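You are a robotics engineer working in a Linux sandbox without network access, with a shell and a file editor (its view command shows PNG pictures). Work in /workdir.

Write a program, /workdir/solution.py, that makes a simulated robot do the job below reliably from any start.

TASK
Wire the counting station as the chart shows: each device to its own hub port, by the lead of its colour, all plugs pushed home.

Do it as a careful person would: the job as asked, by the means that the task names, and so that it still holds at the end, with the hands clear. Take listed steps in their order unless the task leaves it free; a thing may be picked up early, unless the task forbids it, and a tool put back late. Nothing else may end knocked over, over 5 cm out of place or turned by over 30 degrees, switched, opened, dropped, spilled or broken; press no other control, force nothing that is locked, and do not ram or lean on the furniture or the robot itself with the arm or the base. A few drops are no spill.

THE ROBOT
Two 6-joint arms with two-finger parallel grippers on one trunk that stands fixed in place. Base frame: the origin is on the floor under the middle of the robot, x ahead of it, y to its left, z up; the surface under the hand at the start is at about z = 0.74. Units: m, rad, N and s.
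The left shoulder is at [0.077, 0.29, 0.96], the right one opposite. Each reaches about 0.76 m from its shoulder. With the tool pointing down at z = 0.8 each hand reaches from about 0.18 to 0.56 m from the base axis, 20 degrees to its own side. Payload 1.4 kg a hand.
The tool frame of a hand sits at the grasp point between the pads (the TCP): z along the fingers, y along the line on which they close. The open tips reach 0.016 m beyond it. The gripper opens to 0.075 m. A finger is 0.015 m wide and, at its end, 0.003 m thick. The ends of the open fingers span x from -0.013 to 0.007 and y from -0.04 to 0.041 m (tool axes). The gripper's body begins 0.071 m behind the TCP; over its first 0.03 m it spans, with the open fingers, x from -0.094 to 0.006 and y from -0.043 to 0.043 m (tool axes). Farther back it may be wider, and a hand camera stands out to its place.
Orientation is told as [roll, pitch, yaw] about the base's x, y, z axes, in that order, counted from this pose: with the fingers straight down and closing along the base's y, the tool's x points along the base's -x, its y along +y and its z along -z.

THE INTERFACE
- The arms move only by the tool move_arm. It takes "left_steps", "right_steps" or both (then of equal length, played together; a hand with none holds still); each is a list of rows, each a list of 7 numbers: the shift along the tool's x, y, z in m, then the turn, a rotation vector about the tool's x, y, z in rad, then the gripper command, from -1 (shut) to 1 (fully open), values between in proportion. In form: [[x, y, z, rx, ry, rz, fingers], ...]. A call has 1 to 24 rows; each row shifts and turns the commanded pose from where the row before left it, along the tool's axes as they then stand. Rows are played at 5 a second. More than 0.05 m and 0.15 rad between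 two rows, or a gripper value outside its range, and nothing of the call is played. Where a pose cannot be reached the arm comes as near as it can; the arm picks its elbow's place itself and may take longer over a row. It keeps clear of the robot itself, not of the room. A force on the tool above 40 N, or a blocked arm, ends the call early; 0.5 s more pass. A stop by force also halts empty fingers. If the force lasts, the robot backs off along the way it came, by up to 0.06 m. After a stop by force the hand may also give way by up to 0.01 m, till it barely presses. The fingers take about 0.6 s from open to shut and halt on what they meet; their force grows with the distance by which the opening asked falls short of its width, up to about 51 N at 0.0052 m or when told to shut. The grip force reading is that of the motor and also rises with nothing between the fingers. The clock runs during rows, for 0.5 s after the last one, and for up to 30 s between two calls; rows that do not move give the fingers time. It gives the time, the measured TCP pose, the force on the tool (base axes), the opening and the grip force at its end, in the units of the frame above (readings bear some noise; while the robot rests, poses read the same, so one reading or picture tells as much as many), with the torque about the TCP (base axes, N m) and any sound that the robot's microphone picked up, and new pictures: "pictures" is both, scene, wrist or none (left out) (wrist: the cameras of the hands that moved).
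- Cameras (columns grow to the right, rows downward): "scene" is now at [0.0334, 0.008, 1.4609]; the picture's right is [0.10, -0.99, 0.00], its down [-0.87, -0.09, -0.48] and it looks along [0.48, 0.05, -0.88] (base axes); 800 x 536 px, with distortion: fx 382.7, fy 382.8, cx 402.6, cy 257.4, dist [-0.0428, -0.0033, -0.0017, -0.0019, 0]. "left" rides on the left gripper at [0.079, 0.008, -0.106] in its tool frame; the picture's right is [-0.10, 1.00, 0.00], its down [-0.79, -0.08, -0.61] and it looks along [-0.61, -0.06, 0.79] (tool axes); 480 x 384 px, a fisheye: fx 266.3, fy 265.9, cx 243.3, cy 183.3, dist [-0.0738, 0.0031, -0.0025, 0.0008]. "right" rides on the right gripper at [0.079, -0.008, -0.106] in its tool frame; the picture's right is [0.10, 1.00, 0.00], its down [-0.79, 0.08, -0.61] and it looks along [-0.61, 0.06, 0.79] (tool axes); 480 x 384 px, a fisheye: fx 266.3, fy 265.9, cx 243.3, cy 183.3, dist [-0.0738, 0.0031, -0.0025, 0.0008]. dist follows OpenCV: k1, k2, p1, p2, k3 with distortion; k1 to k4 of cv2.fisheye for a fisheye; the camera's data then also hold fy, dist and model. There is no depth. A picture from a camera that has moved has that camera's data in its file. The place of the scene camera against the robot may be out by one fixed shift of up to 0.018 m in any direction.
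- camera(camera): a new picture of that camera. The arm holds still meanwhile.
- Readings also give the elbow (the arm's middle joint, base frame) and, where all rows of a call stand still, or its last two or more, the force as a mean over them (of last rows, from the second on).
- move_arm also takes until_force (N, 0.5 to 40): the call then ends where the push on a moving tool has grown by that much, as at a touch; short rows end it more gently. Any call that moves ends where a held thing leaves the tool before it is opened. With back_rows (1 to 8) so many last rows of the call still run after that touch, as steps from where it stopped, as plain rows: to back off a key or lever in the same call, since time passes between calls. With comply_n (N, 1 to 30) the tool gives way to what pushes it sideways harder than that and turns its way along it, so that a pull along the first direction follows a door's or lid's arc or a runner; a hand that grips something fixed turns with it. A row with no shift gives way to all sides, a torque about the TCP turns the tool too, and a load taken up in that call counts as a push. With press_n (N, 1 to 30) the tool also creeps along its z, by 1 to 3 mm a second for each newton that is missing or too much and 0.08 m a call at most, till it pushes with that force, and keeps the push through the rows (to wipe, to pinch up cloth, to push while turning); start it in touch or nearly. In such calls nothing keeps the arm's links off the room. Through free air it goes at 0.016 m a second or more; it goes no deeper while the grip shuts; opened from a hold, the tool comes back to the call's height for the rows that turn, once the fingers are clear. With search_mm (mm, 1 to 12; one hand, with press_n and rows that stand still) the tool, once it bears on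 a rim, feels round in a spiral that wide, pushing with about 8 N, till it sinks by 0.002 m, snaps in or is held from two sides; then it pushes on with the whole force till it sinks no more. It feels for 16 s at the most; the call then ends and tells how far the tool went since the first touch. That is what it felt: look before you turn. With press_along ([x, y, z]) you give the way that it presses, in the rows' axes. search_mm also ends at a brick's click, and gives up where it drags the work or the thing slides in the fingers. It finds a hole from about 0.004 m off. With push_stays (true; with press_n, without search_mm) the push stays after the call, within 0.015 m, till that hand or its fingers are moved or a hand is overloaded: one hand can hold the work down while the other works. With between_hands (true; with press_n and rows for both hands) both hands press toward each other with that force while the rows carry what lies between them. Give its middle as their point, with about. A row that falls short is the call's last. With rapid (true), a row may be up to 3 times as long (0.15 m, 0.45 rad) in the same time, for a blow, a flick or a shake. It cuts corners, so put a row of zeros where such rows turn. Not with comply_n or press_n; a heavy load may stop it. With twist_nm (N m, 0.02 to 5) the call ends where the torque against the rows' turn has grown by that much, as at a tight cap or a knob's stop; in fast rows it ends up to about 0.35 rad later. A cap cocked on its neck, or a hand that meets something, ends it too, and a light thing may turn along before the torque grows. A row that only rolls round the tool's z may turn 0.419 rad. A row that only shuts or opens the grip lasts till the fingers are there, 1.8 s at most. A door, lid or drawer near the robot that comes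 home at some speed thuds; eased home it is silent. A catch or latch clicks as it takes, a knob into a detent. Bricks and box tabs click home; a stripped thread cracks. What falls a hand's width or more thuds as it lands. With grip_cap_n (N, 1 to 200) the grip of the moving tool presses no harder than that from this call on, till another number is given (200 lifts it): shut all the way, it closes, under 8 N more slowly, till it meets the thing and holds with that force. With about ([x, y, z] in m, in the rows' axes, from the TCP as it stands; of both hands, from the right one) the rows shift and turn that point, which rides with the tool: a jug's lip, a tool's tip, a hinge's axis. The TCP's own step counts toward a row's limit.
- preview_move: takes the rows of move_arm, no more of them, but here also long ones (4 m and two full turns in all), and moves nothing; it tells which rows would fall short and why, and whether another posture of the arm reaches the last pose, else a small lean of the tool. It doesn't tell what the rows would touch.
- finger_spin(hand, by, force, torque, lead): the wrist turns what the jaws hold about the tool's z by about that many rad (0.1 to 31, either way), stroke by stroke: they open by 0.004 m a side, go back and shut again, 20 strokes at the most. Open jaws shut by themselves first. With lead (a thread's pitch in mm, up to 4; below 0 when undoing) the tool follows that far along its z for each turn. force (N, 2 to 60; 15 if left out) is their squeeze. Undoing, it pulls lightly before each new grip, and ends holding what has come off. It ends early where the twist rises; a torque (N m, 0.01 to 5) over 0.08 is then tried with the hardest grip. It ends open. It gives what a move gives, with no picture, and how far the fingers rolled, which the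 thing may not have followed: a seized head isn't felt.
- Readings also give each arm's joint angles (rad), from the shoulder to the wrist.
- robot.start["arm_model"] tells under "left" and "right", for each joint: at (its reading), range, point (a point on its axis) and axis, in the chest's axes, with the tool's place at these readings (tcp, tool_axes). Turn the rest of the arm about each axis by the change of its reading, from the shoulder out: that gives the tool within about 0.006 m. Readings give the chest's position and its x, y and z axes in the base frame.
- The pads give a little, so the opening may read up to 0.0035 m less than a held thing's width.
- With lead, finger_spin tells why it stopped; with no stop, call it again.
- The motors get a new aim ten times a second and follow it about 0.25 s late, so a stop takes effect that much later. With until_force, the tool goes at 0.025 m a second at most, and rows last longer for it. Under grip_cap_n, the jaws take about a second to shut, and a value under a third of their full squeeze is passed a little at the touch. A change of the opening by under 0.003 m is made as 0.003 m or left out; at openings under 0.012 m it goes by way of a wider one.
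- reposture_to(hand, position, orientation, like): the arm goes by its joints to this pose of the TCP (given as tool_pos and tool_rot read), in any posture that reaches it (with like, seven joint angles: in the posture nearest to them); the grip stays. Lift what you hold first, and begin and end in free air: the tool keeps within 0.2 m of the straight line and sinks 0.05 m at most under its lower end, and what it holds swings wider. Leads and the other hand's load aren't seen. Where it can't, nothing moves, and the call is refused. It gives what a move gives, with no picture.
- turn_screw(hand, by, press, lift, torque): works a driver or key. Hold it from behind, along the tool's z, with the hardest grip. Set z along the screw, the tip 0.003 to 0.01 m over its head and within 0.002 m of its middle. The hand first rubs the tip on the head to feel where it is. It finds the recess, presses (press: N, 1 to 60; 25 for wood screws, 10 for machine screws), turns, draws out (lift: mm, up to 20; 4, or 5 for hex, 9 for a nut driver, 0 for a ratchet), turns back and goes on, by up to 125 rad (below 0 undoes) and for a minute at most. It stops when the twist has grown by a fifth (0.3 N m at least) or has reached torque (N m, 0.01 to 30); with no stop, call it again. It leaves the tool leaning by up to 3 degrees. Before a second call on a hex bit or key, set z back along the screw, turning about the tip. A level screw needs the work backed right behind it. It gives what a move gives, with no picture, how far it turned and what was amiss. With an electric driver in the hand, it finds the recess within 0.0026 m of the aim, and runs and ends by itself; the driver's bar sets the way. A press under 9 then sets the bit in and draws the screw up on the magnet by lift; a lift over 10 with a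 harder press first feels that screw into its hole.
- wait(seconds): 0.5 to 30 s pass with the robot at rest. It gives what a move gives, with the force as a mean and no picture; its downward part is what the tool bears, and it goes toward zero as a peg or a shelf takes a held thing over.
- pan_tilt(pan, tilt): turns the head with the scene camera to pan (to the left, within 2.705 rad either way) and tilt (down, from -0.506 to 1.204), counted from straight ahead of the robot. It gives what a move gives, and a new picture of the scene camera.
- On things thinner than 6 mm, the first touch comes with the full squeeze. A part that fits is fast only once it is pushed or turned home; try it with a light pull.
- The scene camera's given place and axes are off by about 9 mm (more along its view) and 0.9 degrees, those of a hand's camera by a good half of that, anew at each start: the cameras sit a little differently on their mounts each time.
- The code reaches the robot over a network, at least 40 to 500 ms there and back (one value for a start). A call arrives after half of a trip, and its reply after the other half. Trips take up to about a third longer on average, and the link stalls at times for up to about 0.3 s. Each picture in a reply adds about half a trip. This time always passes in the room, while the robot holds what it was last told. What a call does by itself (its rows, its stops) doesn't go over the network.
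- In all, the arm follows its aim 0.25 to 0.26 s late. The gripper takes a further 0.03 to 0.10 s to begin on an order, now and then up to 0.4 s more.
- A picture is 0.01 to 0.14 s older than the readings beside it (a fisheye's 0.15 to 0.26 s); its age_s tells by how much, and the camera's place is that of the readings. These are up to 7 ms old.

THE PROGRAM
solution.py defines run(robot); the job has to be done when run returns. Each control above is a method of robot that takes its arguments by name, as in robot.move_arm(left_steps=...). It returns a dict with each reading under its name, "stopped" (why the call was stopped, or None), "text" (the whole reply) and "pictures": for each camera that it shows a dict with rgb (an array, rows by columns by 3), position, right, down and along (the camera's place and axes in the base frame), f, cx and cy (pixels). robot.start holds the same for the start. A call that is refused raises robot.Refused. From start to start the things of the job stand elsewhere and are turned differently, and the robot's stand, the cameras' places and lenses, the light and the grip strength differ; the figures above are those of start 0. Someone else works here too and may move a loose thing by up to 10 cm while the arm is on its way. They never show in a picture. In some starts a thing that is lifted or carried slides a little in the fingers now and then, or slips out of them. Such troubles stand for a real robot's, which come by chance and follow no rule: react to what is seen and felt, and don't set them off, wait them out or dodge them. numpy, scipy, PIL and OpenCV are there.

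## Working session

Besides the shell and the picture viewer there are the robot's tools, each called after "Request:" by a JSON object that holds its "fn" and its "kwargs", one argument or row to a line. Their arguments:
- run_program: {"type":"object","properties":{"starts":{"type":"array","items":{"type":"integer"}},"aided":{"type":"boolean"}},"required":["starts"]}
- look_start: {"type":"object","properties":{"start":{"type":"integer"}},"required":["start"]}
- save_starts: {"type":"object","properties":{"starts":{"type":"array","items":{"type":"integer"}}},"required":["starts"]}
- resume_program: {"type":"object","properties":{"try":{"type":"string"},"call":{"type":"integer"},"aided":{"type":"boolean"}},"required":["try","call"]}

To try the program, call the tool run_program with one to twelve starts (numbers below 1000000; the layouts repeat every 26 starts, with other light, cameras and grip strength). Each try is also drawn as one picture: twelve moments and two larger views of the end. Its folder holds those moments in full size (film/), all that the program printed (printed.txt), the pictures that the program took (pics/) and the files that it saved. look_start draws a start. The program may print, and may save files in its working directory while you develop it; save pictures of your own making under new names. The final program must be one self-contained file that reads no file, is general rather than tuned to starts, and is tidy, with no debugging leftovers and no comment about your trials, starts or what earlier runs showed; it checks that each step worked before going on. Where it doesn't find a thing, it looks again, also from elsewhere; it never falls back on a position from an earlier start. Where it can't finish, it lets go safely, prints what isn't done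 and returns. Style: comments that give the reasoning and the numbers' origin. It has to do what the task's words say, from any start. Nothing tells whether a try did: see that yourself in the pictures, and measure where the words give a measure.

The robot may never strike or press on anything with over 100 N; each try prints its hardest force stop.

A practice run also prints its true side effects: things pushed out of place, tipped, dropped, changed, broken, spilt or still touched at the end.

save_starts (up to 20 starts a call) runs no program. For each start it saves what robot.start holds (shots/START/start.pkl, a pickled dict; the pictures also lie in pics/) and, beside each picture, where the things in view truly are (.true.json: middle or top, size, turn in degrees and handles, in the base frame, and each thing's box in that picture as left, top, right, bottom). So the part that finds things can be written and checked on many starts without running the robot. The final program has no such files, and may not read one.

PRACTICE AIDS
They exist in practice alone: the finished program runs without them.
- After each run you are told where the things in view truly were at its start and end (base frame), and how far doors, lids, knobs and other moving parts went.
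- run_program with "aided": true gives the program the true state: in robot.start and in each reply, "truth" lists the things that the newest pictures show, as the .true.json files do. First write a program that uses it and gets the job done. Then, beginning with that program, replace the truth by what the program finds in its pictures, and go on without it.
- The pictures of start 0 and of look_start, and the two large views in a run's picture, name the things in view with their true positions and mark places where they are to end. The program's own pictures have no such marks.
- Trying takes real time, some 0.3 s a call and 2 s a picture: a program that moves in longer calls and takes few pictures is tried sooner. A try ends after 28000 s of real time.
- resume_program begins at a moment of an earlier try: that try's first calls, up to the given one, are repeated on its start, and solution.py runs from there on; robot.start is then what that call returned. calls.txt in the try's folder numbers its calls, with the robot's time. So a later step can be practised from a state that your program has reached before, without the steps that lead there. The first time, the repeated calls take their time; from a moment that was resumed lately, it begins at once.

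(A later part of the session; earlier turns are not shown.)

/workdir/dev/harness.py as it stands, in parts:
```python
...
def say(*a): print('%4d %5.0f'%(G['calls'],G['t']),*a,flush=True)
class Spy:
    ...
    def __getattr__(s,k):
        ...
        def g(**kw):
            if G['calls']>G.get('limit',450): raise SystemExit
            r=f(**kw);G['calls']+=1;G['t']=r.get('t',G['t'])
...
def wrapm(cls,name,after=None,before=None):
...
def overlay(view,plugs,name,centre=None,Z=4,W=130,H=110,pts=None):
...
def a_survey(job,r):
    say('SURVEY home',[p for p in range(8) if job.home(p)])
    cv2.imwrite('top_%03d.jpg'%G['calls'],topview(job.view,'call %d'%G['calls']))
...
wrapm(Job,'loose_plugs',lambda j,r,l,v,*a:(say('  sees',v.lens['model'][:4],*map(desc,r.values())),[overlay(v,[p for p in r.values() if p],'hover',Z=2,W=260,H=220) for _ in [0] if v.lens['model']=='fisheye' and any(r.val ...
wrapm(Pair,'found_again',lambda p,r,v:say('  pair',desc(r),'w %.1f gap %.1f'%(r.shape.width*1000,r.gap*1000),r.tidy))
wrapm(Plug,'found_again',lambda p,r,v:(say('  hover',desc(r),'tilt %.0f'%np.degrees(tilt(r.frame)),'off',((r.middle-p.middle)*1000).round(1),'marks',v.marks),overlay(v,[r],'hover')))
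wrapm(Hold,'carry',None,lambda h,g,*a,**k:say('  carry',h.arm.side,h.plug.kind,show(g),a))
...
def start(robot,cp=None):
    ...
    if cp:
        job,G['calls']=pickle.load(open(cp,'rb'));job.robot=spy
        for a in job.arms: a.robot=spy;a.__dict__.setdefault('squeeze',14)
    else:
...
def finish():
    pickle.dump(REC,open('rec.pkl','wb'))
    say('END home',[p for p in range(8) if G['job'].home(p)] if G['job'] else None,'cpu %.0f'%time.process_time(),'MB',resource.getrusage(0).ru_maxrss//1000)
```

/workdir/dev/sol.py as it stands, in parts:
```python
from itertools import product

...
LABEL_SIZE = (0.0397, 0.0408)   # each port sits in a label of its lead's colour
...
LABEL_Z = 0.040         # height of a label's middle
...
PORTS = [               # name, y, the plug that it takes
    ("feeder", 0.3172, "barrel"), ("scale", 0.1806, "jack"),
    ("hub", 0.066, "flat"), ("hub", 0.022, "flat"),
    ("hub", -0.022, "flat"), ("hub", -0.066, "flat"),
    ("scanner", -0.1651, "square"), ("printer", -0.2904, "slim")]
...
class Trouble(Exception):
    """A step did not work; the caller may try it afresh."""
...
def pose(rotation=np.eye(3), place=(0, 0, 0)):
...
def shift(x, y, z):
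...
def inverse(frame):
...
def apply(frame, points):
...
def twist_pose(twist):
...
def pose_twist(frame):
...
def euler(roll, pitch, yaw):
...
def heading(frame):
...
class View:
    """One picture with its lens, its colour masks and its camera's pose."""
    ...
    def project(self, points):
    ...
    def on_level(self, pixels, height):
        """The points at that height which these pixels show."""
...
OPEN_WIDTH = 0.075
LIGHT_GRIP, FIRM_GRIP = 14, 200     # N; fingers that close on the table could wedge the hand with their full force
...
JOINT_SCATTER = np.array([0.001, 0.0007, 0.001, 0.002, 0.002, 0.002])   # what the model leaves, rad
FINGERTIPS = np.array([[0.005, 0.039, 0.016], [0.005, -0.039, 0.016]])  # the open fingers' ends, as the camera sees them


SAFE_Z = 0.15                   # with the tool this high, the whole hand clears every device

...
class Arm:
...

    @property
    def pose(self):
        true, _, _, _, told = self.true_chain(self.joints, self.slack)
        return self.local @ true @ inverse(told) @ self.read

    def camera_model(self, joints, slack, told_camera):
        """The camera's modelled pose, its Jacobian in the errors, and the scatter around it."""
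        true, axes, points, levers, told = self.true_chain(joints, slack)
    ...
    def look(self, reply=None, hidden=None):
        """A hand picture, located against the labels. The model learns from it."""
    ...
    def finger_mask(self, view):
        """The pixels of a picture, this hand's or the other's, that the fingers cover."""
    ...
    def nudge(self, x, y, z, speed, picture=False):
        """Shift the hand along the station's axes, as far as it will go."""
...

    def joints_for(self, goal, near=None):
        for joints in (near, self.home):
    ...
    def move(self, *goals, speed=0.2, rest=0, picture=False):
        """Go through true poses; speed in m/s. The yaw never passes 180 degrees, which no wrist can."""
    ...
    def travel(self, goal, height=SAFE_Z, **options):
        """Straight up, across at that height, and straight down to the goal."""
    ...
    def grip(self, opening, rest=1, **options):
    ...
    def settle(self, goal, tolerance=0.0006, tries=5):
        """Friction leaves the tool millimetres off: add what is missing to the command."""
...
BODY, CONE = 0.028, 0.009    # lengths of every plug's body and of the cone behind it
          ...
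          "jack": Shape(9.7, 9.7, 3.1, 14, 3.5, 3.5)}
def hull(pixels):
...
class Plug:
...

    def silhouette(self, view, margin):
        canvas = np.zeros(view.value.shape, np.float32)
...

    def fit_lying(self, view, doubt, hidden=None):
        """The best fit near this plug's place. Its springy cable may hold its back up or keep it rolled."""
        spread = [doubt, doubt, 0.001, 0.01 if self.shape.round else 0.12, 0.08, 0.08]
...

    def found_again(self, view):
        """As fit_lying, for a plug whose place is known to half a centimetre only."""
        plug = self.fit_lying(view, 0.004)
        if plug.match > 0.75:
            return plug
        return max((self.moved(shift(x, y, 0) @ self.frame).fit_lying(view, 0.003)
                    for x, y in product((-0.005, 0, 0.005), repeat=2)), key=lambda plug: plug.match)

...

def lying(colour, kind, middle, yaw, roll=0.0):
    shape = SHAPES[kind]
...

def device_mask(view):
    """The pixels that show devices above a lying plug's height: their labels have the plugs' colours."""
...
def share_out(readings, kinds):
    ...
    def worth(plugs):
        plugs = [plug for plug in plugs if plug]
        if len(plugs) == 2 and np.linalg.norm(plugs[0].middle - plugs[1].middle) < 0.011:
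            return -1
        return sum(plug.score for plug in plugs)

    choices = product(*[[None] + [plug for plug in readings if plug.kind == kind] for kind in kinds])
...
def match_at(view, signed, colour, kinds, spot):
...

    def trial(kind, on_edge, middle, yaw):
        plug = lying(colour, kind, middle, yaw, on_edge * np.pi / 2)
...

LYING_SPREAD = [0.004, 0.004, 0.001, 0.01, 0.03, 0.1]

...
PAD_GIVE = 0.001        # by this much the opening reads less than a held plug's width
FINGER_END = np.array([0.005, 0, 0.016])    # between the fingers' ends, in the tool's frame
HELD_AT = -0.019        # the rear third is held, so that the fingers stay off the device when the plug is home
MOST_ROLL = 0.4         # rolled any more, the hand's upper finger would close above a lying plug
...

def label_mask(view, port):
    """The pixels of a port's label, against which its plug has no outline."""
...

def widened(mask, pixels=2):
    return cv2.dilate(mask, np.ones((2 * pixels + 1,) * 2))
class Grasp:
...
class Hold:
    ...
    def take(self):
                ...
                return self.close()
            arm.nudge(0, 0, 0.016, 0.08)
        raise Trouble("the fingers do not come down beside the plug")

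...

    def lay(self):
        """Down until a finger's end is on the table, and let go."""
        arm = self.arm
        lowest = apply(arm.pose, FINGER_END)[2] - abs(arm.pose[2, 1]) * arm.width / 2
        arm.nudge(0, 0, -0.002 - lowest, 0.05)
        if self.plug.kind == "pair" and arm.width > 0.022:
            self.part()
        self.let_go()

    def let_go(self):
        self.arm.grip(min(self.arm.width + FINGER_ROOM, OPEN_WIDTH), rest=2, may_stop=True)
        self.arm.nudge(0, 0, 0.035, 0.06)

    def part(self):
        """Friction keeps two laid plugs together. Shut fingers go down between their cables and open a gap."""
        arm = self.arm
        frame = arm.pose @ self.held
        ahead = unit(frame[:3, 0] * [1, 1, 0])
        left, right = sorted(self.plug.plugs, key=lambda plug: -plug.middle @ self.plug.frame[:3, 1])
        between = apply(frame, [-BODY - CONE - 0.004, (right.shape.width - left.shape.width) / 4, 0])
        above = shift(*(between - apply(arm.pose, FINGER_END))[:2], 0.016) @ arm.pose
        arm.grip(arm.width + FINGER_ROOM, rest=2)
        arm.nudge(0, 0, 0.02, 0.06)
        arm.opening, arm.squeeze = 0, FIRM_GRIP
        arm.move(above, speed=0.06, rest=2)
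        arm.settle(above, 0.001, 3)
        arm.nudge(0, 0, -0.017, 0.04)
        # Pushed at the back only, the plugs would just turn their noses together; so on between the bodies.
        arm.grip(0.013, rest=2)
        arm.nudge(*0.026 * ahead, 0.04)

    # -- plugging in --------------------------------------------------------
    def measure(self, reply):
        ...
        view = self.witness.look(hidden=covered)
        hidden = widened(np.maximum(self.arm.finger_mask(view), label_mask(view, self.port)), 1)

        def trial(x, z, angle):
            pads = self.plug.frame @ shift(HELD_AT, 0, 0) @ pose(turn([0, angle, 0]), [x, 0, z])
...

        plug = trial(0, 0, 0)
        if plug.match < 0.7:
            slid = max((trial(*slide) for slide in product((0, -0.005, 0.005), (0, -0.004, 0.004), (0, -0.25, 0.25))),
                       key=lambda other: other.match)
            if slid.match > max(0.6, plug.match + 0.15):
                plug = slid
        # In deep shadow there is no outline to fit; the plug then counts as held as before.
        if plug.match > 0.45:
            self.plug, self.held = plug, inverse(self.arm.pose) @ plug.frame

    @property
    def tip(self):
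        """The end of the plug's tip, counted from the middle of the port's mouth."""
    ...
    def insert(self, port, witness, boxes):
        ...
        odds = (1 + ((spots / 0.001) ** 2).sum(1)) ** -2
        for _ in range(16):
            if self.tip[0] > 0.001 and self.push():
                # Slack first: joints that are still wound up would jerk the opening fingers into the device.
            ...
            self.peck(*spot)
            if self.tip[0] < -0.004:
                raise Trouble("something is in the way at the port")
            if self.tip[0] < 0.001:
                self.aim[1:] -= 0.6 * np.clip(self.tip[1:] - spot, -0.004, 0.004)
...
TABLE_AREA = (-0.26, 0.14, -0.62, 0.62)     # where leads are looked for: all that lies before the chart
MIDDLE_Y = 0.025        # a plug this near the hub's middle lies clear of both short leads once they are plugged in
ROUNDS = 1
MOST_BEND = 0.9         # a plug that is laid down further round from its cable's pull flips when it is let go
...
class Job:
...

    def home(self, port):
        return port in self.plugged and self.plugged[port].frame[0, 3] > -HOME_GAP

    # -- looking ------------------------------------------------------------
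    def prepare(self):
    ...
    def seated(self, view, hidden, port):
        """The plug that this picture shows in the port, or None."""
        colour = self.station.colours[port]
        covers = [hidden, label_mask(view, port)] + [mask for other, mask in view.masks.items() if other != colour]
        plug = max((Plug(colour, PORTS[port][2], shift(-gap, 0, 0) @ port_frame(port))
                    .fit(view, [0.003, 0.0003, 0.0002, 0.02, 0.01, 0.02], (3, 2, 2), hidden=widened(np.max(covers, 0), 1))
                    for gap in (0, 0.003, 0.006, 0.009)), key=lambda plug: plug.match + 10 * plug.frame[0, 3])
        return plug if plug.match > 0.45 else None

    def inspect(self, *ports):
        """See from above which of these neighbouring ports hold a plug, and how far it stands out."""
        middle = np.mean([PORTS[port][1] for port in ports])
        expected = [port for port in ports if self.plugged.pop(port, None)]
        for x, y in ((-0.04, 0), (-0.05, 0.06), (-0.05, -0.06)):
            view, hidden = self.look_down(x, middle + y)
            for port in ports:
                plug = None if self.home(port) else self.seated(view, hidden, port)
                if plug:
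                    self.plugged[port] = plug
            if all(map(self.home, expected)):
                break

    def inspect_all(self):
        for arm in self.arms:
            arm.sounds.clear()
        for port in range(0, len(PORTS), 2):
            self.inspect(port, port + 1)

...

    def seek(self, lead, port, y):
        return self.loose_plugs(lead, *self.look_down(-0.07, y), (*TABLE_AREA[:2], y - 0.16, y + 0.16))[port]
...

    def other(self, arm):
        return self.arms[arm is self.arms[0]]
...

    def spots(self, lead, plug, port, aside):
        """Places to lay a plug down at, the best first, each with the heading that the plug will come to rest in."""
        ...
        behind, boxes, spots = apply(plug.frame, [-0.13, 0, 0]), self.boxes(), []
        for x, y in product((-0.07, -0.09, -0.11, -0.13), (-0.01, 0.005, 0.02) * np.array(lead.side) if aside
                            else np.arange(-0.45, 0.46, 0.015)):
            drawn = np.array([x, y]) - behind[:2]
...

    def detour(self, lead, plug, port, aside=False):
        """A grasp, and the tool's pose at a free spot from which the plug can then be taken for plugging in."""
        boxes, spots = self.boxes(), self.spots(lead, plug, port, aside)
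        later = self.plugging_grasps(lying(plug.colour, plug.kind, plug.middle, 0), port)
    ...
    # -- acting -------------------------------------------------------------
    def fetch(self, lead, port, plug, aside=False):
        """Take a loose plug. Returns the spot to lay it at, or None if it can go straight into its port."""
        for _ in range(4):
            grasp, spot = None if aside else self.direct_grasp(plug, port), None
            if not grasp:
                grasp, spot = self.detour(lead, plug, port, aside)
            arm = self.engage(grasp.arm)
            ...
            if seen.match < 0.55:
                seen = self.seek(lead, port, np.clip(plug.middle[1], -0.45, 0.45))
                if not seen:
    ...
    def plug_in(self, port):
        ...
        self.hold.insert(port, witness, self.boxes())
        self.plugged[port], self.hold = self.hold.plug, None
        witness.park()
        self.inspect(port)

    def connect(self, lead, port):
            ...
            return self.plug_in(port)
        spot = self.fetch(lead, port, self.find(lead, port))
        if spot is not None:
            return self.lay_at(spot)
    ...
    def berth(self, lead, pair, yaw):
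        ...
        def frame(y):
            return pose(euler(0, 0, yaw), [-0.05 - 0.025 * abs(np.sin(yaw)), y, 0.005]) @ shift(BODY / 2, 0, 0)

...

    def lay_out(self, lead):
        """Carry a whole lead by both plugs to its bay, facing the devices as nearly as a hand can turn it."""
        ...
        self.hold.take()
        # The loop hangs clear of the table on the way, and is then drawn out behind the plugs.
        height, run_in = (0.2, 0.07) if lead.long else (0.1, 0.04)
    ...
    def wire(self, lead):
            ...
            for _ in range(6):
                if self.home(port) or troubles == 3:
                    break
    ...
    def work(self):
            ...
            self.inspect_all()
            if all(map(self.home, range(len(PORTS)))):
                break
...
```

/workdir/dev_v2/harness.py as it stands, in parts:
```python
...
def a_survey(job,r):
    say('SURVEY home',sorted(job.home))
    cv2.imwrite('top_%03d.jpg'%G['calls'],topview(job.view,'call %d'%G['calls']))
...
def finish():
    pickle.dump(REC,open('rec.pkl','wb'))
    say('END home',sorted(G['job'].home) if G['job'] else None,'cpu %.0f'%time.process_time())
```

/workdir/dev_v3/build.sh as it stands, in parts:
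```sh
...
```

View /workdir/tmp/a.png

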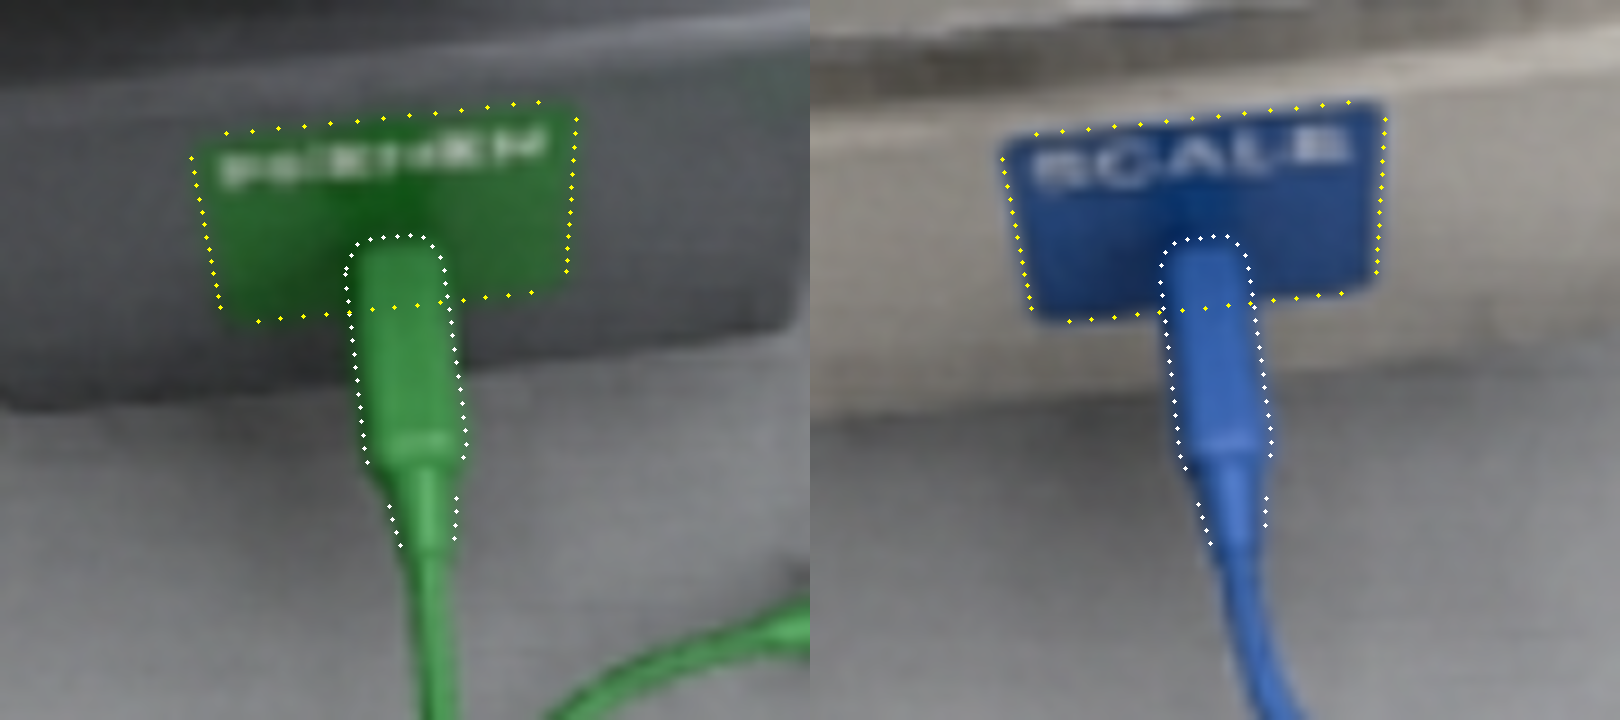

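```bash
cd /workdir; cp -r dev dev_v4a; cat > tmp/e1.py <<'E'
import sys;sys.path.insert(0,'/workdir/tmp')
from ed import *
# ---- arm
sub(A,'''    def joints_for(self, goal, near=None):''','''    def touch_down(self):
        """Lower the hand until a finger's end is on the table. Friction may swallow the first centimetre."""
        for _ in range(3):
            height = apply(self.pose, FINGER_END)[2] - abs(self.pose[2, 1]) * self.width / 2
            if height < 0.0015:
                break
            self.nudge(0, 0, -height - 0.002, 0.05)

    def joints_for(self, goal, near=None):''')
sub(A,'''as the camera sees them


SAFE_Z''','''as the camera sees them
FINGER_END = FINGERTIPS.mean(0)
SAFE_Z''')
sub(H,'''FINGER_END = np.array([0.005, 0, 0.016])    # between the fingers' ends, in the tool's frame
''','')
# ---- plugs
between(P,'    def fit_lying(self, view, doubt, hidden=None):\n        return Pair','def lying(','''    def covers(self, view, hidden):
        """For each plug, what hides its outline: its mate, where the two are close."""
        return [np.maximum(hidden, mate.silhouette(view, 1) * (self.gap < 0.006)) for mate in self.plugs[::-1]]

    def fit_lying(self, view, doubt, hidden=0):
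        return Pair([plug.fit_lying(view, doubt, cover) for plug, cover in zip(self.plugs, self.covers(view, hidden))])

    def found_again(self, view, hidden=0):
        return Pair([plug.found_again(view, cover) for plug, cover in zip(self.plugs, self.covers(view, hidden))])

    def squeezed(self, frame):
        """The pair as it lies once the fingers have pushed it together at this frame."""
        left, right = sorted(self.plugs, key=lambda plug: -plug.middle @ self.frame[:3, 1])
        return side_by_side(self.colour, (left.kind, right.kind), apply(frame, self.shape.middle), heading(frame))


''')
sub(P,'''    def found_again(self, view):
        """As fit_lying, for a plug whose place is known to half a centimetre only."""
        plug = self.fit_lying(view, 0.004)''','''    def found_again(self, view, hidden=None):
        """As fit_lying, for a plug whose place is known to half a centimetre only."""
        plug = self.fit_lying(view, 0.004, hidden)''')
sub(P,'.fit_lying(view, 0.003)\n','.fit_lying(view, 0.003, hidden)\n')
sub(P,'''def device_mask(view):''','''def side_by_side(colour, kinds, middle, yaw):
    """Two plugs, from the left, as they lie when a hand has let go of them: their cables spring them 2 mm apart."""
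    offsets = SHAPES[kinds[1]].width / 2 + 0.001, -SHAPES[kinds[0]].width / 2 - 0.001
    return Pair([lying(colour, kind, middle + euler(0, 0, yaw)[:, 1] * offset, yaw) for kind, offset in zip(kinds, offsets)])


def device_mask(view):''')
sub(P,'''        if len(plugs) == 2 and np.linalg.norm(plugs[0].middle - plugs[1].middle) < 0.011:
            return -1
        return sum(plug.score for plug in plugs)
''','''        shared = cv2.intersectConvexConvex(*(plug.footprint for plug in plugs))[0] if len(plugs) == 2 else 0
        return sum(plug.score for plug in plugs) - 3 * shared
''')
sub(P,'''    def silhouette(self, view, margin):''','''    @property
    def footprint(self):
        """The outline of its body and cone on the table, in mm."""
        points = 1000 * apply(self.frame, np.r_[self.shape.body, self.shape.cone])[:, :2]
        return points[hull(points)].astype(np.float32)

    def silhouette(self, view, margin):''')
between(P,'    def trial(kind, on_edge, middle, yaw):','LYING_SPREAD = ','''    def laid(way, middle, yaw):
        if way[1] in SHAPES:
            return side_by_side(colour, way, middle, yaw).plugs
        return [lying(colour, way[0], middle, yaw, way[1])]

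    def trial(way, middle, yaw):
        plugs = laid(way, middle, yaw)
        level = plugs[0].middle[2]
        origin = view.project([*middle[:2], level])
        canvas = np.zeros((2 * half + 1,) * 2, np.float32)
        for plug in plugs:
            # The cone and the first of the cable tell the back from the front.
            for part, weight in ((plug.shape.stub, 0.6), (plug.shape.cone, 1), (plug.shape.body, 1)):
                paint(canvas, (view.project(apply(plug.frame, part)) - origin) * zoom + half, weight)
        _, covered, _, at = cv2.minMaxLoc(cv2.matchTemplate(patch, canvas, cv2.TM_CCORR))
        return covered, covered / canvas.sum(), view.on_level(centre + (np.array(at) - slack) / zoom, level)[0], yaw

    # One plug lies flat or on edge; or the two lie side by side and look like one spot.
    ways = [(kind, roll) for kind in kinds for roll in (0, np.pi / 2)[:2 - SHAPES[kind].round]]
    found = []
    for way in ways + list(permutations(kinds, 2)):
        rough = max((trial(way, spot, yaw) for yaw in np.radians(np.arange(0, 360, 15))), key=lambda result: result[0])
        for back in (0, np.pi):
            covered, fill, middle, yaw = max((trial(way, rough[2], rough[3] + back + change)
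                                              for change in (-0.12, 0, 0.12)), key=lambda result: result[0])
            plugs = laid(way, middle, yaw)
            if len(plugs) == 2 and fill < 0.65:
                continue
            for plug, cover in zip(plugs, Pair(plugs).covers(view, 0) if len(plugs) == 2 else [None]):
                share = plug.shape.width / sum(other.shape.width for other in plugs)
                plug.fit(view, LYING_SPREAD, (3, 2, 2), hidden=cover)
                # Standing on edge is the rarer way to lie, so it has to be clearly better.
                worth = (0.6 + 0.4 * plug.match) * (1 - 0.06 * (abs(plug.roll) > 1))
                plug.fill, plug.score = fill, share * covered / 1.5 ** 2 * worth
                found.append(plug)
    return found


''')
sub(B,'from itertools import product','from itertools import permutations, product')
# ---- hold
sub(H,'''            arm.nudge(0, 0, 0.016, 0.08)
        raise''','''            arm.nudge(0, 0, 0.035, 0.08)
        raise''')
between(H,'    def lay(self):','    # -- plugging in','''    def lay(self):
        """Down until a finger's end is on the table, and let go."""
        arm = self.arm
        arm.touch_down()
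        if self.plug.kind != "pair" or arm.width < 0.022:
            return self.let_go()
        pair = self.plug.squeezed(arm.pose @ self.held)
        arm.grip(arm.width + FINGER_ROOM, rest=2)
        view = arm.look(arm.nudge(0, 0, 0.035, 0.08, picture=True))
        seen = pair.fit_lying(view, 0.003, arm.finger_mask(view))
        self.part(seen if seen.match > 0.6 and seen.tidy else pair)

    def let_go(self):
        self.arm.grip(min(self.arm.width + FINGER_ROOM, OPEN_WIDTH), rest=2, may_stop=True)
        self.arm.nudge(0, 0, 0.035, 0.06)

    def part(self, pair):
        """Friction keeps two laid plugs together. Shut fingers go down between their cables and open a gap."""
        arm = self.arm
        between = np.mean([apply(plug.frame, [-BODY - CONE - 0.004, 0, 0]) for plug in pair.plugs], axis=0)
        above = shift(*([*between[:2], 0.014] - apply(arm.pose, FINGER_END))) @ arm.pose
        arm.opening, arm.squeeze = 0, FIRM_GRIP
        arm.move(shift(0, 0, 0.015) @ above, above, speed=0.06, rest=1)
        arm.settle(above, 0.0015, 3)
        arm.touch_down()
        # Pushed at the back only, the plugs would just turn their noses together; so on between the bodies.
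        arm.grip(0.013, rest=2)
        arm.nudge(*0.026 * pair.frame[:3, 0], 0.04)
        self.let_go()

''')
between(H,'        hidden = widened(np.maximum(self.arm.finger_mask(view), label_mask','        def trial(x, z','''        hidden = widened(np.maximum(self.arm.finger_mask(view), surroundings(view, self.port, self.plug.colour)), 1)

''')
between(H,'        plug = trial(0, 0, 0)\n','    @property\n    def tip','''        plug = trial(0, 0, 0)
        # In deep shadow there is little outline to fit; the plug then counts as held more or less as before.
        trust = np.clip((plug.match - 0.45) / 0.35, 0, 1)
        if plug.match < 0.7:
            slid = max((trial(*slide) for slide in product((0, -0.005, 0.005), (0, -0.004, 0.004), (0, -0.25, 0.25))),
                       key=lambda other: other.match)
            if slid.match > max(0.65, plug.match + 0.15):
                plug, trust = slid, 1
        plug.frame = self.plug.frame @ twist_pose(trust * pose_twist(inverse(self.plug.frame) @ plug.frame))
        self.plug, self.held = plug, inverse(self.arm.pose) @ plug.frame

''')
between(H,'def label_mask','def widened','''def surroundings(view, port, colour):
    """The pixels where a plug at this port has no outline: its label, and the plugs and cables beside it."""
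    canvas = np.zeros(view.value.shape, np.float32)
    corners = np.array(list(product([0], (-0.5, 0.5), (-0.5, 0.5)))) * [0, *LABEL_SIZE]
    paint(canvas, view.project(corners + [0, PORTS[port][1], LABEL_Z]))
    return np.max([canvas] + [mask for other, mask in view.masks.items() if other != colour], axis=0)


''')
sub(H,'''        for _ in range(16):
            if self.tip''','''        blocked = 0
        for _ in range(16):
            if self.tip''')
sub(H,'''            if self.tip[0] < -0.004:
                raise Trouble("something is in the way at the port")
''','''            blocked += self.tip[0] < -0.004
            if blocked == 3:
                raise Trouble("something is in the way at the port")
''')
# ---- job
sub(J,'''MIDDLE_Y = 0.025        # a plug this near the hub's middle lies clear of both short leads once they are plugged in
''','''NARROW = 0.011          # a finger does not get between two plugs that lie closer than this
''')
sub(J,'''
    def home(self, port):
        return port in self.plugged and self.plugged[port].frame[0, 3] > -HOME_GAP
''','''        self.home = set()       # the ports whose plug was pushed home and has been flush at every look since
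''')
between(J,'        colour = self.station.colours[port]\n        covers','    def inspect_all','''        colour = self.station.colours[port]
        hidden = widened(np.maximum(hidden, surroundings(view, port, colour)), 1)
        plug = max((Plug(colour, PORTS[port][2], shift(-gap, 0, 0) @ port_frame(port))
                    .fit(view, [0.003, 0.0003, 0.0002, 0.02, 0.01, 0.02], (3, 2, 2), hidden=hidden)
                    for gap in (0, 0.003, 0.006, 0.009)), key=lambda plug: plug.match + 10 * plug.frame[0, 3])
        return plug if plug.match > 0.45 else None

    def inspect(self, *ports):
        """See from above which of these neighbouring ports hold a plug, and whether it is still flush."""
        middle, seen, flush = np.mean([PORTS[port][1] for port in ports]), {}, set()
        for x, y in ((-0.04, 0), (-0.05, 0.06), (-0.05, -0.06)):
            view, hidden = self.look_down(x, middle + y)
            for port in set(ports) - flush:
                plug = self.seated(view, hidden, port)
                if plug:
                    seen[port] = plug
                    # A round plug has next to no shoulder, so its outline tells its depth less well.
                    if -plug.frame[0, 3] < HOME_GAP * (2 if plug.shape.round else 1):
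                        flush.add(port)
            if flush >= self.home & set(ports):
                break
        self.home -= set(ports) - flush
        self.plugged = {**{port: plug for port, plug in self.plugged.items() if port not in ports}, **seen}

''')
between(J,'    def seek(self','    def other(self','''    def seek(self, lead, y):
        return self.loose_plugs(lead, *self.look_down(-0.07, y), (*TABLE_AREA[:2], y - 0.16, y + 0.16))

    def find(self, lead, *ports):
        """The plugs for these ports, from the head picture or else from closer by."""
        plugs = self.loose_plugs(lead, self.view)
        near = np.median(lead.cells[:, 1]) if len(lead.cells) else PORTS[ports[0]][1]
        for y in sorted((0.45, 0.27, 0.09, -0.09, -0.27, -0.45), key=lambda y: abs(y - near)):
            if not all(plugs[port] for port in ports):
                plugs = self.seek(lead, y)
        if not all(plugs[port] for port in ports):
            lead.wrong.clear()
            raise Trouble("a plug is not in sight")
        lead.loose = [plug for plug in plugs.values() if plug]
        return [plugs[port] for port in ports]

''')
sub(J,'def spots(self, lead, plug, port, aside):','def spots(self, lead, plug, port):')
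sub(J,'''(-0.01, 0.005, 0.02) * np.array(lead.side) if aside
                            else np.arange(-0.45, 0.46, 0.015)):''','np.arange(-0.45, 0.46, 0.015)):')
sub(J,'def detour(self, lead, plug, port, aside=False):','def detour(self, lead, plug, port):')
sub(J,'self.spots(lead, plug, port, aside)','self.spots(lead, plug, port)')
sub(J,'def fetch(self, lead, port, plug, aside=False):','def fetch(self, lead, port, plug):')
sub(J,'None if aside else self.direct_grasp(plug, port), None','self.direct_grasp(plug, port), None')
sub(J,'self.detour(lead, plug, port, aside)','self.detour(lead, plug, port)')
sub(J,'self.seek(lead, port, np.clip(plug.middle[1], -0.45, 0.45))','self.seek(lead, np.clip(plug.middle[1], -0.45, 0.45))[port]')
sub(J,'''        self.plugged[port], self.hold = self.hold.plug, None
''','''        self.plugged[port], self.hold = self.hold.plug, None
        self.home.add(port)
''')
sub(J,'''        spot = self.fetch(lead, port, self.find(lead, port))
''','''        plug, = self.find(lead, port)
        pair = Pair(lead.loose) if len(lead.loose) == 2 else None
        if pair and pair.tidy and pair.gap < NARROW:
            return self.separate(pair)
        spot = self.fetch(lead, port, plug)
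''')
sub(J,'-0.05 - 0.025 * abs(np.sin(yaw))','-0.05 - 0.045 * abs(np.sin(yaw))')
between(J,'    def lay_out(self, lead):','        # The loop hangs clear','''    def pair_grasps(self, pair, y):
        """The ways to take a pair that is to go to this y."""
        grasps = [Grasp(arm, pitch, reverse) for pitch in (-0.3, -0.6, 0) for reverse in (False, True)
                  for arm in self.arms_for(pair.middle[1], y)]
        return [grasp for grasp in grasps if grasp.fits(pair, self.boxes())]

    def hover(self, grasp, pair):
        """Bring the hand over a pair, and look at it from there."""
        arm = self.engage(grasp.arm)
        arm.opening = grasp.opening(pair)
        pair = pair.found_again(arm.look(arm.travel(shift(0, 0, 0.05) @ grasp.tool(pair), picture=True)))
        if pair.match < 0.55 or not pair.tidy or not grasp.fits(pair, self.boxes(), 0.001):
            raise Trouble("the lead is not where it was seen")
        self.hold = Hold(grasp, pair)
        return pair

    def separate(self, pair):
        grasps = self.pair_grasps(pair, 0)
        if not grasps:
            raise Trouble("no grasp reaches the lead")
        pair = self.hover(grasps[0], pair)
        self.hold.part(pair)
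        self.hold = None

    def lay_out(self, lead):
        """Carry a whole lead by both plugs to its bay, facing the devices as nearly as a hand can turn it."""
        pair, boxes = Pair(self.find(lead, *lead.ports)), self.boxes()
        if not pair.tidy:
            return
        grasps = self.pair_grasps(pair, self.bay(lead))
        # A long lead points along the table, with its loop to the outside: the table is not deep enough for it.
        for yaw in -lead.side * np.arange(1.05 * lead.long, 1.9, 0.1):
            berth = self.berth(lead, pair, yaw)
            grasp = next((grasp for grasp in grasps if grasp.fits(pair, boxes, carried_to=berth)), None)
            if grasp:
                break
        else:
            raise Trouble("no grasp reaches the lead")
        twist = pose_twist(inverse(berth) @ pair.frame)
        if np.linalg.norm(twist[:2]) < 0.025 and abs(twist[5]) < 0.35:
            return
        goal = grasp.carried(pair, berth)
        self.hover(grasp, pair)
        self.hold.take()
''')
sub(J,'if self.home(port) or troubles == 3','if port in self.home or troubles == 3')
sub(J,'if all(map(self.home, range(len(PORTS)))):','if len(self.home) == len(PORTS):')
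sub('harness.py','[p for p in range(8) if job.home(p)]','sorted(job.home)')
sub('harness.py',"[p for p in range(8) if G['job'].home(p)]","sorted(G['job'].home)")
sub('harness.py',"lambda p,r,v:say('  pair'","lambda p,r,v,*a:say('  pair'")
sub('harness.py',"wrapm(Plug,'found_again',lambda p,r,v:","wrapm(Hold,'part',None,lambda h,p:(say('  part',*map(desc,p.plugs),'gap %.1f'%(p.gap*1000)),overlay(G['view'],p.plugs,'part')))\nwrapm(Plug,'found_again',lambda p,r,v,*a:")
sub('harness.py',"job.robot=spy\n","job.robot=spy;job.__dict__.setdefault('home',set(job.plugged))\n")
E
python3 tmp/e1.py && bash dev/build.sh && cat tmp/det.py | head -40
```

```text
import sys,pickle,time,json; sys.path.insert(0,'/workdir/dev')
from sol import *
np.set_printoptions(linewidth=200,suppress=True)
K={'red':['flat','square'],'blue':['flat','jack'],'green':['flat','barrel'],'yellow':['flat','slim']}
def desc(p): return 'None' if p is None else '%s%s(%4.0f,%4.0f,%4.0f) s%.0f f%.2f m%.2f'%(p.kind,'^' if p.on_edge else '',*(p.middle[:2]*1000),np.degrees(heading(p.frame)),p.score,p.fill,p.match)
for run in ('008_start1','008_start2','009_start3'):
    REC,k=pickle.load(open('runs/%s/rec.pkl'%run,'rb'))
    r=[r for r in REC if r['kind']=='scene'][0];v=View(r['pic']);v.pose=r['pose'];t=time.time();h=device_mask(v)
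    print(run,time.time()-t)
    for c in K:
        t=time.time();P=search(v,c,K[c],h,(-0.26,0.14,-0.62,0.62))
        print('  ',c,*map(desc,share_out(P,K[c]).values()),len(P),'t %.2f'%(time.time()-t))
REC,k=pickle.load(open('runs/005_start3/rec.pkl','rb'))
for r in REC:
    if 'name' in r:
        v=View(r['pic']);v.pose=r['pose'];c=r['name'].split()[0];x,y=r['c'][:2];h=device_mask(v)
        t=time.time();P=search(v,c,K[c],h,(x-.07,x+.07,y-.07,y+.07));print(r['name'],'%.2f'%(time.time()-t),*map(desc,share_out(P,K[c]).values()),len(P))
```

```bash
cd /workdir; cat > tmp/det2.py <<'E'
import sys;sys.path.insert(0,'/workdir/tmp')
from views import *
import time
K={'red':['flat','square'],'blue':['flat','jack'],'green':['flat','barrel'],'yellow':['flat','slim']}
def desc(p): return 'None' if p is None else '%s%s(%4.0f,%4.0f,%4.0f) s%.0f f%.2f m%.2f'%(p.kind,'^%.0f'%np.degrees(p.roll) if abs(p.roll)>.1 else '',*(p.middle[:2]*1000),np.degrees(heading(p.frame)),p.score,p.fill,p.match)
def scenes(run):
    d='/workdir/runs/'+run
    job,_=pickle.load(open(sorted(glob.glob(d+'/cp_*.pkl'))[0],'rb'))
    for f in sorted(glob.glob(d+'/pics/*scene.json'),key=lambda f:int(f.split('/')[-1].split('_')[0])):
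        v=View(dict(json.load(open(f)),rgb=cv2.imread(f[:-5]+'.png')[:,:,::-1]));v.pose=job.view.pose
        yield f.split('/')[-1],v
if __name__=='__main__':
  for n,v in scenes(sys.argv[1]):
    h=device_mask(v)
    for c in sys.argv[2].split(','):
        t=time.time();P=search(v,c,K[c],h,TABLE_AREA)
        print(n,c,*map(desc,share_out(P,K[c]).values()),len(P),'t %.2f'%(time.time()-t))
E
python3 tmp/det2.py 026_start6 red; python3 tmp/det2.py 026_start6 yellow | sed -n 10,18p;  python3 tmp/det2.py 025_start6 red,blue,green,yellow | tail -12
```

```text
031_scene.json red flat( -73,  81,-104) s485 f0.78 m0.96 square(-120,  92,-103) s428 f0.72 m0.97 24 t 1.55
032_scene.json red flat( -73,  81,-103) s472 f0.76 m0.97 square(-119,  92,-103) s417 f0.70 m0.96 22 t 1.54
033_scene.json red flat( -73,  81,-102) s475 f0.76 m0.96 square(-119,  92,-102) s425 f0.71 m0.98 23 t 1.60
060_scene.json red flat( -73,  81,-103) s478 f0.77 m0.96 square(-120,  92,-103) s424 f0.71 m0.97 23 t 1.47
085_scene.json red flat( -53, -96,  -8) s474 f0.92 m0.68 square( -49,-114,   6) s453 f0.90 m0.65 38 t 2.64
086_scene.json red flat( -53, -95,  -2) s451 f0.76 m0.90 square( -49,-114,   7) s453 f0.90 m0.65 38 t 2.83
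112_scene.json red flat( -50, -94,  -2) s434 f0.74 m0.84 square( -49,-115,   5) s405 f0.74 m0.99 29 t 2.23
137_scene.json red flat( -50, -94,  -2) s411 f0.69 m0.89 square( -43,-114,   6) s374 f0.69 m0.97 21 t 2.80
145_scene.json red flat( -50, -94,  -2) s417 f0.70 m0.90 square( -42,-114,   6) s380 f0.70 m0.97 21 t 2.68
165_scene.json red flat( -48, -93,  -2) s424 f0.71 m0.86 square( -42,-113,   6) s392 f0.71 m0.98 28 t 2.58
182_scene.json red flat( -48, -93,  -3) s423 f0.72 m0.88 square( -42,-114,   7) s391 f0.71 m0.96 26 t 2.48
187_scene.json red flat( -48, -93,  -2) s420 f0.71 m0.84 square( -42,-113,   6) s391 f0.71 m0.98 27 t 2.78
216_scene.json red flat( -48, -93,  -2) s421 f0.71 m0.85 square( -42,-114,   7) s389 f0.71 m0.96 31 t 2.48
248_scene.json red flat( -48, -93,  -2) s424 f0.72 m0.84 square( -42,-113,   7) s397 f0.72 m0.98 32 t 2.53
263_scene.json red flat( -48, -93,  -2) s410 f0.69 m0.83 square( -42,-113,   7) s385 f0.69 m0.98 30 t 2.41
284_scene.json red flat( -48, -93,  -1) s414 f0.70 m0.82 square( -42,-113,   6) s390 f0.70 m0.98 29 t 2.40
293_scene.json red flat( -48, -93,  -1) s418 f0.70 m0.84 square( -42,-114,   7) s388 f0.70 m0.97 28 t 2.77
325_scene.json red flat( -48, -93,  -2) s417 f0.71 m0.83 square( -42,-113,   6) s392 f0.71 m0.98 33 t 2.41
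353_scene.json red flat( -48, -93,  -1) s423 f0.71 m0.84 square( -42,-113,   7) s393 f0.71 m0.96 29 t 2.52
375_scene.json red flat( -48, -93,  -1) s429 f0.72 m0.84 square( -42,-113,   6) s398 f0.72 m0.96 30 t 2.37
405_scene.json red flat( -48, -93,  -1) s421 f0.72 m0.82 square( -42,-113,   6) s395 f0.72 m0.96 30 t 2.36
419_scene.json red flat( -48, -93,  -2) s420 f0.71 m0.82 square( -42,-114,   7) s393 f0.71 m0.96 30 t 2.40
433_scene.json red flat( -48, -93,  -1) s423 f0.71 m0.83 square( -42,-113,   7) s395 f0.71 m0.97 30 t 2.49
468_scene.json red flat( -48, -93,  -2) s426 f0.72 m0.84 square( -42,-114,   6) s395 f0.72 m0.96 29 t 2.59
165_scene.json yellow flat( -53,-353, 172) s416 f0.67 m0.90 slim( -44,-306, 172) s361 f0.76 m0.85 29 t 2.52
182_scene.json yellow flat( -53,-353, 172) s412 f0.66 m0.90 slim( -45,-306, 172) s365 f0.78 m0.84 28 t 1.88
187_scene.json yellow flat( -53,-353, 172) s427 f0.69 m0.89 slim( -43,-306, 172) s356 f0.75 m0.86 27 t 2.25
216_scene.json yellow flat( -53,-353, 172) s412 f0.66 m0.90 slim( -44,-306, 172) s365 f0.77 m0.85 30 t 2.26
248_scene.json yellow flat( -53,-353, 172) s432 f0.69 m0.92 slim( -44,-306, 172) s357 f0.76 m0.84 27 t 1.82
263_scene.json yellow flat^-90( -76,-241,  77) s383 f0.81 m0.67 slim( -54,-252, 105) s274 f0.71 m0.48 10 t 2.13
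284_scene.json yellow flat( -74,-241,  76) s473 f0.81 m0.72 slim^90( -52,-256,  85) s298 f0.73 m0.80 14 t 2.18
293_scene.json yellow flat( -74,-242,  75) s477 f0.82 m0.72 slim^90( -52,-255,  85) s298 f0.73 m0.80 13 t 2.16
325_scene.json yellow flat( -67,-234,  63) s464 f0.73 m0.92 slim^-90(-211,-356, -92) s261 f0.77 m0.51 28 t 2.24
134_scene.json red flat( -60,  -0,  -3) s461 f0.79 m0.93 square( -60, -19,   3) s403 f0.79 m0.91 26 t 2.25
134_scene.json blue flat( -56, 109,  -5) s480 f0.94 m0.61 jack( -57,  92,   7) s293 f0.93 m0.62 37 t 1.96
134_scene.json green flat( -15, 480,  35) s471 f0.83 m0.66 barrel( -58, 434,-122) s275 f0.73 m0.70 21 t 1.73
134_scene.json yellow flat( -73,-289,  88) s505 f0.80 m0.91 slim( -55,-290,  90) s392 f0.80 m0.98 25 t 2.52
136_scene.json red flat( -60,  -0,  -3) s463 f0.79 m0.93 square( -60, -19,   2) s404 f0.79 m0.91 26 t 2.58
136_scene.json blue flat( -56, 109,  -5) s483 f0.94 m0.62 jack( -57,  92,   7) s293 f0.93 m0.62 39 t 2.30
136_scene.json green flat^-90(-129, 432,-155) s381 f0.79 m0.77 barrel( -61, 444, -12) s368 f0.83 m0.67 20 t 1.99
136_scene.json yellow flat( -73,-289,  88) s503 f0.80 m0.93 slim( -56,-290,  90) s388 f0.80 m0.98 24 t 2.62
143_scene.json red flat( -60,  -0,  -3) s433 f0.78 m0.82 square( -60, -19,   3) s397 f0.78 m0.91 21 t 2.45
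143_scene.json blue flat( -56, 109,  -5) s485 f0.95 m0.61 jack( -57,  92,   7) s297 f0.94 m0.61 38 t 2.11
143_scene.json green flat( -29, 334, -16) s594 f0.97 m0.77 barrel( -66, 330, 168) s321 f0.91 m0.41 16 t 1.85
143_scene.json yellow flat( -73,-288,  89) s496 f0.79 m0.92 slim( -56,-290,  90) s384 f0.79 m0.98 20 t 2.38
```

```bash
cd /workdir; cp tmp/stub.py solution.py; sed -i "s/G.get('limit',450)/G.get('limit',520)/" dev/harness.py
```

```text
(no output)
```

Request:
{"fn": "run_program", "kwargs": {
  "starts": [0,1,2,4]
}}

```text
start 0: the program ran to its end; ended at 687 s after 347 calls; force stops 0; side effects: none; picture: runs/028_start0/film.png
truly, at the start (base frame, m): green lead middle [0.471, 0.413, 0.744]; green flat plug middle [0.395, 0.313, 0.745], turned 71.0 degrees; green barrel plug middle [0.41, 0.359, 0.745], turned 71.0 degrees; blue lead middle [0.368, -0.11, 0.742]; blue flat plug middle [0.345, -0.018, 0.745], turned 0.0 degrees; blue jack plug middle [0.393, -0.015, 0.745], turned 0.0 degrees; red lead middle [0.401, 0.227, 0.742]; red flat plug middle [0.394, 0.135, 0.745], turned 160.0 degrees; red square plug middle [0.348, 0.15, 0.746], turned 160.0 degrees; yellow lead middle [0.468, -0.372, 0.742]; yellow flat plug middle [0.335, -0.363, 0.745], turned 76.0 degrees; yellow slim plug middle [0.348, -0.317, 0.744], turned 76.0 degrees; wiring chart middle [0.698, 0.005, 0.873], turned -100.0 degrees
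truly, at the end (base frame, m): green lead middle [0.356, 0.274, 0.751]; green flat plug middle [0.451, 0.283, 0.745], turned 179.0 degrees; green barrel plug middle [0.446, 0.325, 0.777], turned -91.0 degrees; blue lead middle [0.37, 0.134, 0.76]; blue flat plug middle [0.446, 0.076, 0.776], turned -90.0 degrees; blue jack plug middle [0.448, 0.19, 0.776], turned -90.0 degrees; red lead middle [0.361, -0.105, 0.76]; red flat plug middle [0.446, -0.056, 0.776], turned -90.0 degrees; red square plug middle [0.448, -0.155, 0.776], turned -90.0 degrees; yellow lead middle [0.334, -0.146, 0.756]; yellow flat plug middle [0.446, -0.012, 0.775], turned -90.0 degrees; yellow slim plug middle [0.444, -0.28, 0.775], turned -91.0 degrees; blank block middle [0.378, -0.591, 0.75], turned -13.0 degrees; letter f block middle [0.376, -0.649, 0.752], turned -78.0 degrees; figure five block middle [0.436, -0.591, 0.752], turned -84.0 degrees; letter r block middle [0.439, -0.644, 0.752], turned -76.0 degrees

start 1: the program ran to its end; ended at 645 s after 336 calls; force stops 0; side effects: none; picture: runs/028_start1/film.png
truly, at the start (base frame, m): green lead middle [0.523, 0.374, 0.742]; green flat plug middle [0.384, 0.393, 0.745], turned 72.0 degrees; green barrel plug middle [0.399, 0.439, 0.745], turned 72.0 degrees; blue lead middle [0.329, -0.183, 0.742]; blue flat plug middle [0.299, -0.093, 0.745], turned 4.0 degrees; blue jack plug middle [0.346, -0.087, 0.745], turned 4.0 degrees; red lead middle [0.375, 0.154, 0.742]; red flat plug middle [0.342, 0.068, 0.745], turned 144.0 degrees; red square plug middle [0.302, 0.094, 0.746], turned 144.0 degrees; yellow lead middle [0.5, -0.469, 0.742]; yellow flat plug middle [0.37, -0.5, 0.745], turned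 93.0 degrees; yellow slim plug middle [0.369, -0.452, 0.744], turned 93.0 degrees
truly, at the end (base frame, m): green lead middle [0.352, 0.129, 0.757]; green flat plug middle [0.446, -0.018, 0.775], turned -90.0 degrees; green barrel plug middle [0.445, 0.275, 0.775], turned -91.0 degrees; blue lead middle [0.37, 0.084, 0.759]; blue flat plug middle [0.446, 0.026, 0.776], turned -90.0 degrees; blue jack plug middle [0.447, 0.14, 0.776], turned -90.0 degrees; red lead middle [0.36, -0.155, 0.763]; red flat plug middle [0.446, -0.106, 0.776], turned -90.0 degrees; red square plug middle [0.448, -0.205, 0.776], turned -90.0 degrees; yellow lead middle [0.335, -0.196, 0.756]; yellow flat plug middle [0.446, -0.062, 0.775], turned -90.0 degrees; yellow slim plug middle [0.445, -0.33, 0.776], turned -90.0 degrees; blank block middle [0.378, -0.641, 0.75], turned -13.0 degrees; figure five block middle [0.436, -0.641, 0.752], turned -84.0 degrees; letter f block middle [0.376, -0.699, 0.752], turned -78.0 degrees; letter r block middle [0.439, -0.694, 0.752], turned -76.0 degrees

start 2: the program ran to its end; ended at 868 s after 401 calls; force stops 0; side effects: none; picture: runs/028_start2/film.png
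truly, at the start (base frame, m): green lead middle [0.492, 0.402, 0.742]; green flat plug middle [0.383, 0.317, 0.745], turned 80.0 degrees; green barrel plug middle [0.391, 0.364, 0.745], turned 80.0 degrees; blue lead middle [0.373, -0.084, 0.742]; blue flat plug middle [0.307, -0.016, 0.745], turned 29.0 degrees; blue jack plug middle [0.348, 0.01, 0.745], turned 29.0 degrees; red lead middle [0.379, 0.167, 0.742]; red flat plug middle [0.349, 0.081, 0.745], turned 145.0 degrees; red square plug middle [0.308, 0.107, 0.746], turned 145.0 degrees; yellow lead middle [0.463, -0.378, 0.742]; yellow flat plug middle [0.354, -0.44, 0.745], turned 123.0 degrees; yellow slim plug middle [0.329, -0.399, 0.744], turned 123.0 degrees; wiring chart middle [0.71, 0.078, 0.873], turned -107.0 degrees
truly, at the end (base frame, m): green lead middle [0.36, 0.175, 0.758]; green flat plug middle [0.446, 0.032, 0.775], turned -90.0 degrees; green barrel plug middle [0.446, 0.325, 0.776], turned -90.0 degrees; blue lead middle [0.371, 0.134, 0.759]; blue flat plug middle [0.446, 0.076, 0.776], turned -90.0 degrees; blue jack plug middle [0.448, 0.19, 0.776], turned -90.0 degrees; red lead middle [0.361, -0.105, 0.761]; red flat plug middle [0.446, -0.056, 0.776], turned -90.0 degrees; red square plug middle [0.448, -0.155, 0.776], turned -90.0 degrees; yellow lead middle [0.335, -0.141, 0.757]; yellow flat plug middle [0.446, -0.012, 0.775], turned -90.0 degrees; yellow slim plug middle [0.444, -0.281, 0.776], turned -88.0 degrees; blank block middle [0.378, -0.591, 0.75], turned -13.0 degrees; letter f block middle [0.376, -0.649, 0.752], turned -78.0 degrees; figure five block middle [0.436, -0.591, 0.752], turned -84.0 degrees; figure seven block middle [0.374, -0.707, 0.752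], turned -87.0 degrees

start 4: the program ran to its end; ended at 830 s after 435 calls; force stops 0; side effects: none; picture: runs/028_start4/film.png
truly, at the start (base frame, m): green lead middle [0.548, 0.398, 0.742]; green flat plug middle [0.405, 0.407, 0.745], turned 59.0 degrees; green barrel plug middle [0.429, 0.449, 0.745], turned 59.0 degrees; blue lead middle [0.424, -0.251, 0.742]; blue flat plug middle [0.376, -0.169, 0.745], turned 16.0 degrees; blue jack plug middle [0.421, -0.153, 0.745], turned 16.0 degrees; red lead middle [0.318, 0.162, 0.742]; red flat plug middle [0.349, 0.075, 0.745], turned -176.0 degrees; red square plug middle [0.301, 0.069, 0.746], turned -176.0 degrees; yellow lead middle [0.445, -0.327, 0.745]; yellow flat plug middle [0.374, -0.299, 0.745], turned 128.0 degrees; yellow slim plug middle [0.346, -0.261, 0.744], turned 128.0 degrees
truly, at the end (base frame, m): green lead middle [0.355, 0.18, 0.758]; green flat plug middle [0.446, 0.032, 0.776], turned -90.0 degrees; green barrel plug middle [0.446, 0.325, 0.776], turned -90.0 degrees; blue lead middle [0.37, 0.135, 0.759]; blue flat plug middle [0.446, 0.077, 0.775], turned -92.0 degrees; blue jack plug middle [0.448, 0.19, 0.776], turned -90.0 degrees; red lead middle [0.361, -0.106, 0.76]; red flat plug middle [0.446, -0.056, 0.775], turned -90.0 degrees; red square plug middle [0.448, -0.155, 0.776], turned -89.0 degrees; yellow lead middle [0.346, -0.125, 0.76]; yellow flat plug middle [0.446, -0.012, 0.776], turned -90.0 degrees; yellow slim plug middle [0.445, -0.28, 0.776], turned -91.0 degrees; blank block middle [0.378, -0.591, 0.75], turned -13.0 degrees; letter f block middle [0.376, -0.649, 0.752], turned -78.0 degrees; figure five block middle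 [0.436, -0.591, 0.752], turned -84.0 degrees; letter r block middle [0.439, -0.644, 0.752], turned -76.0 degrees
```

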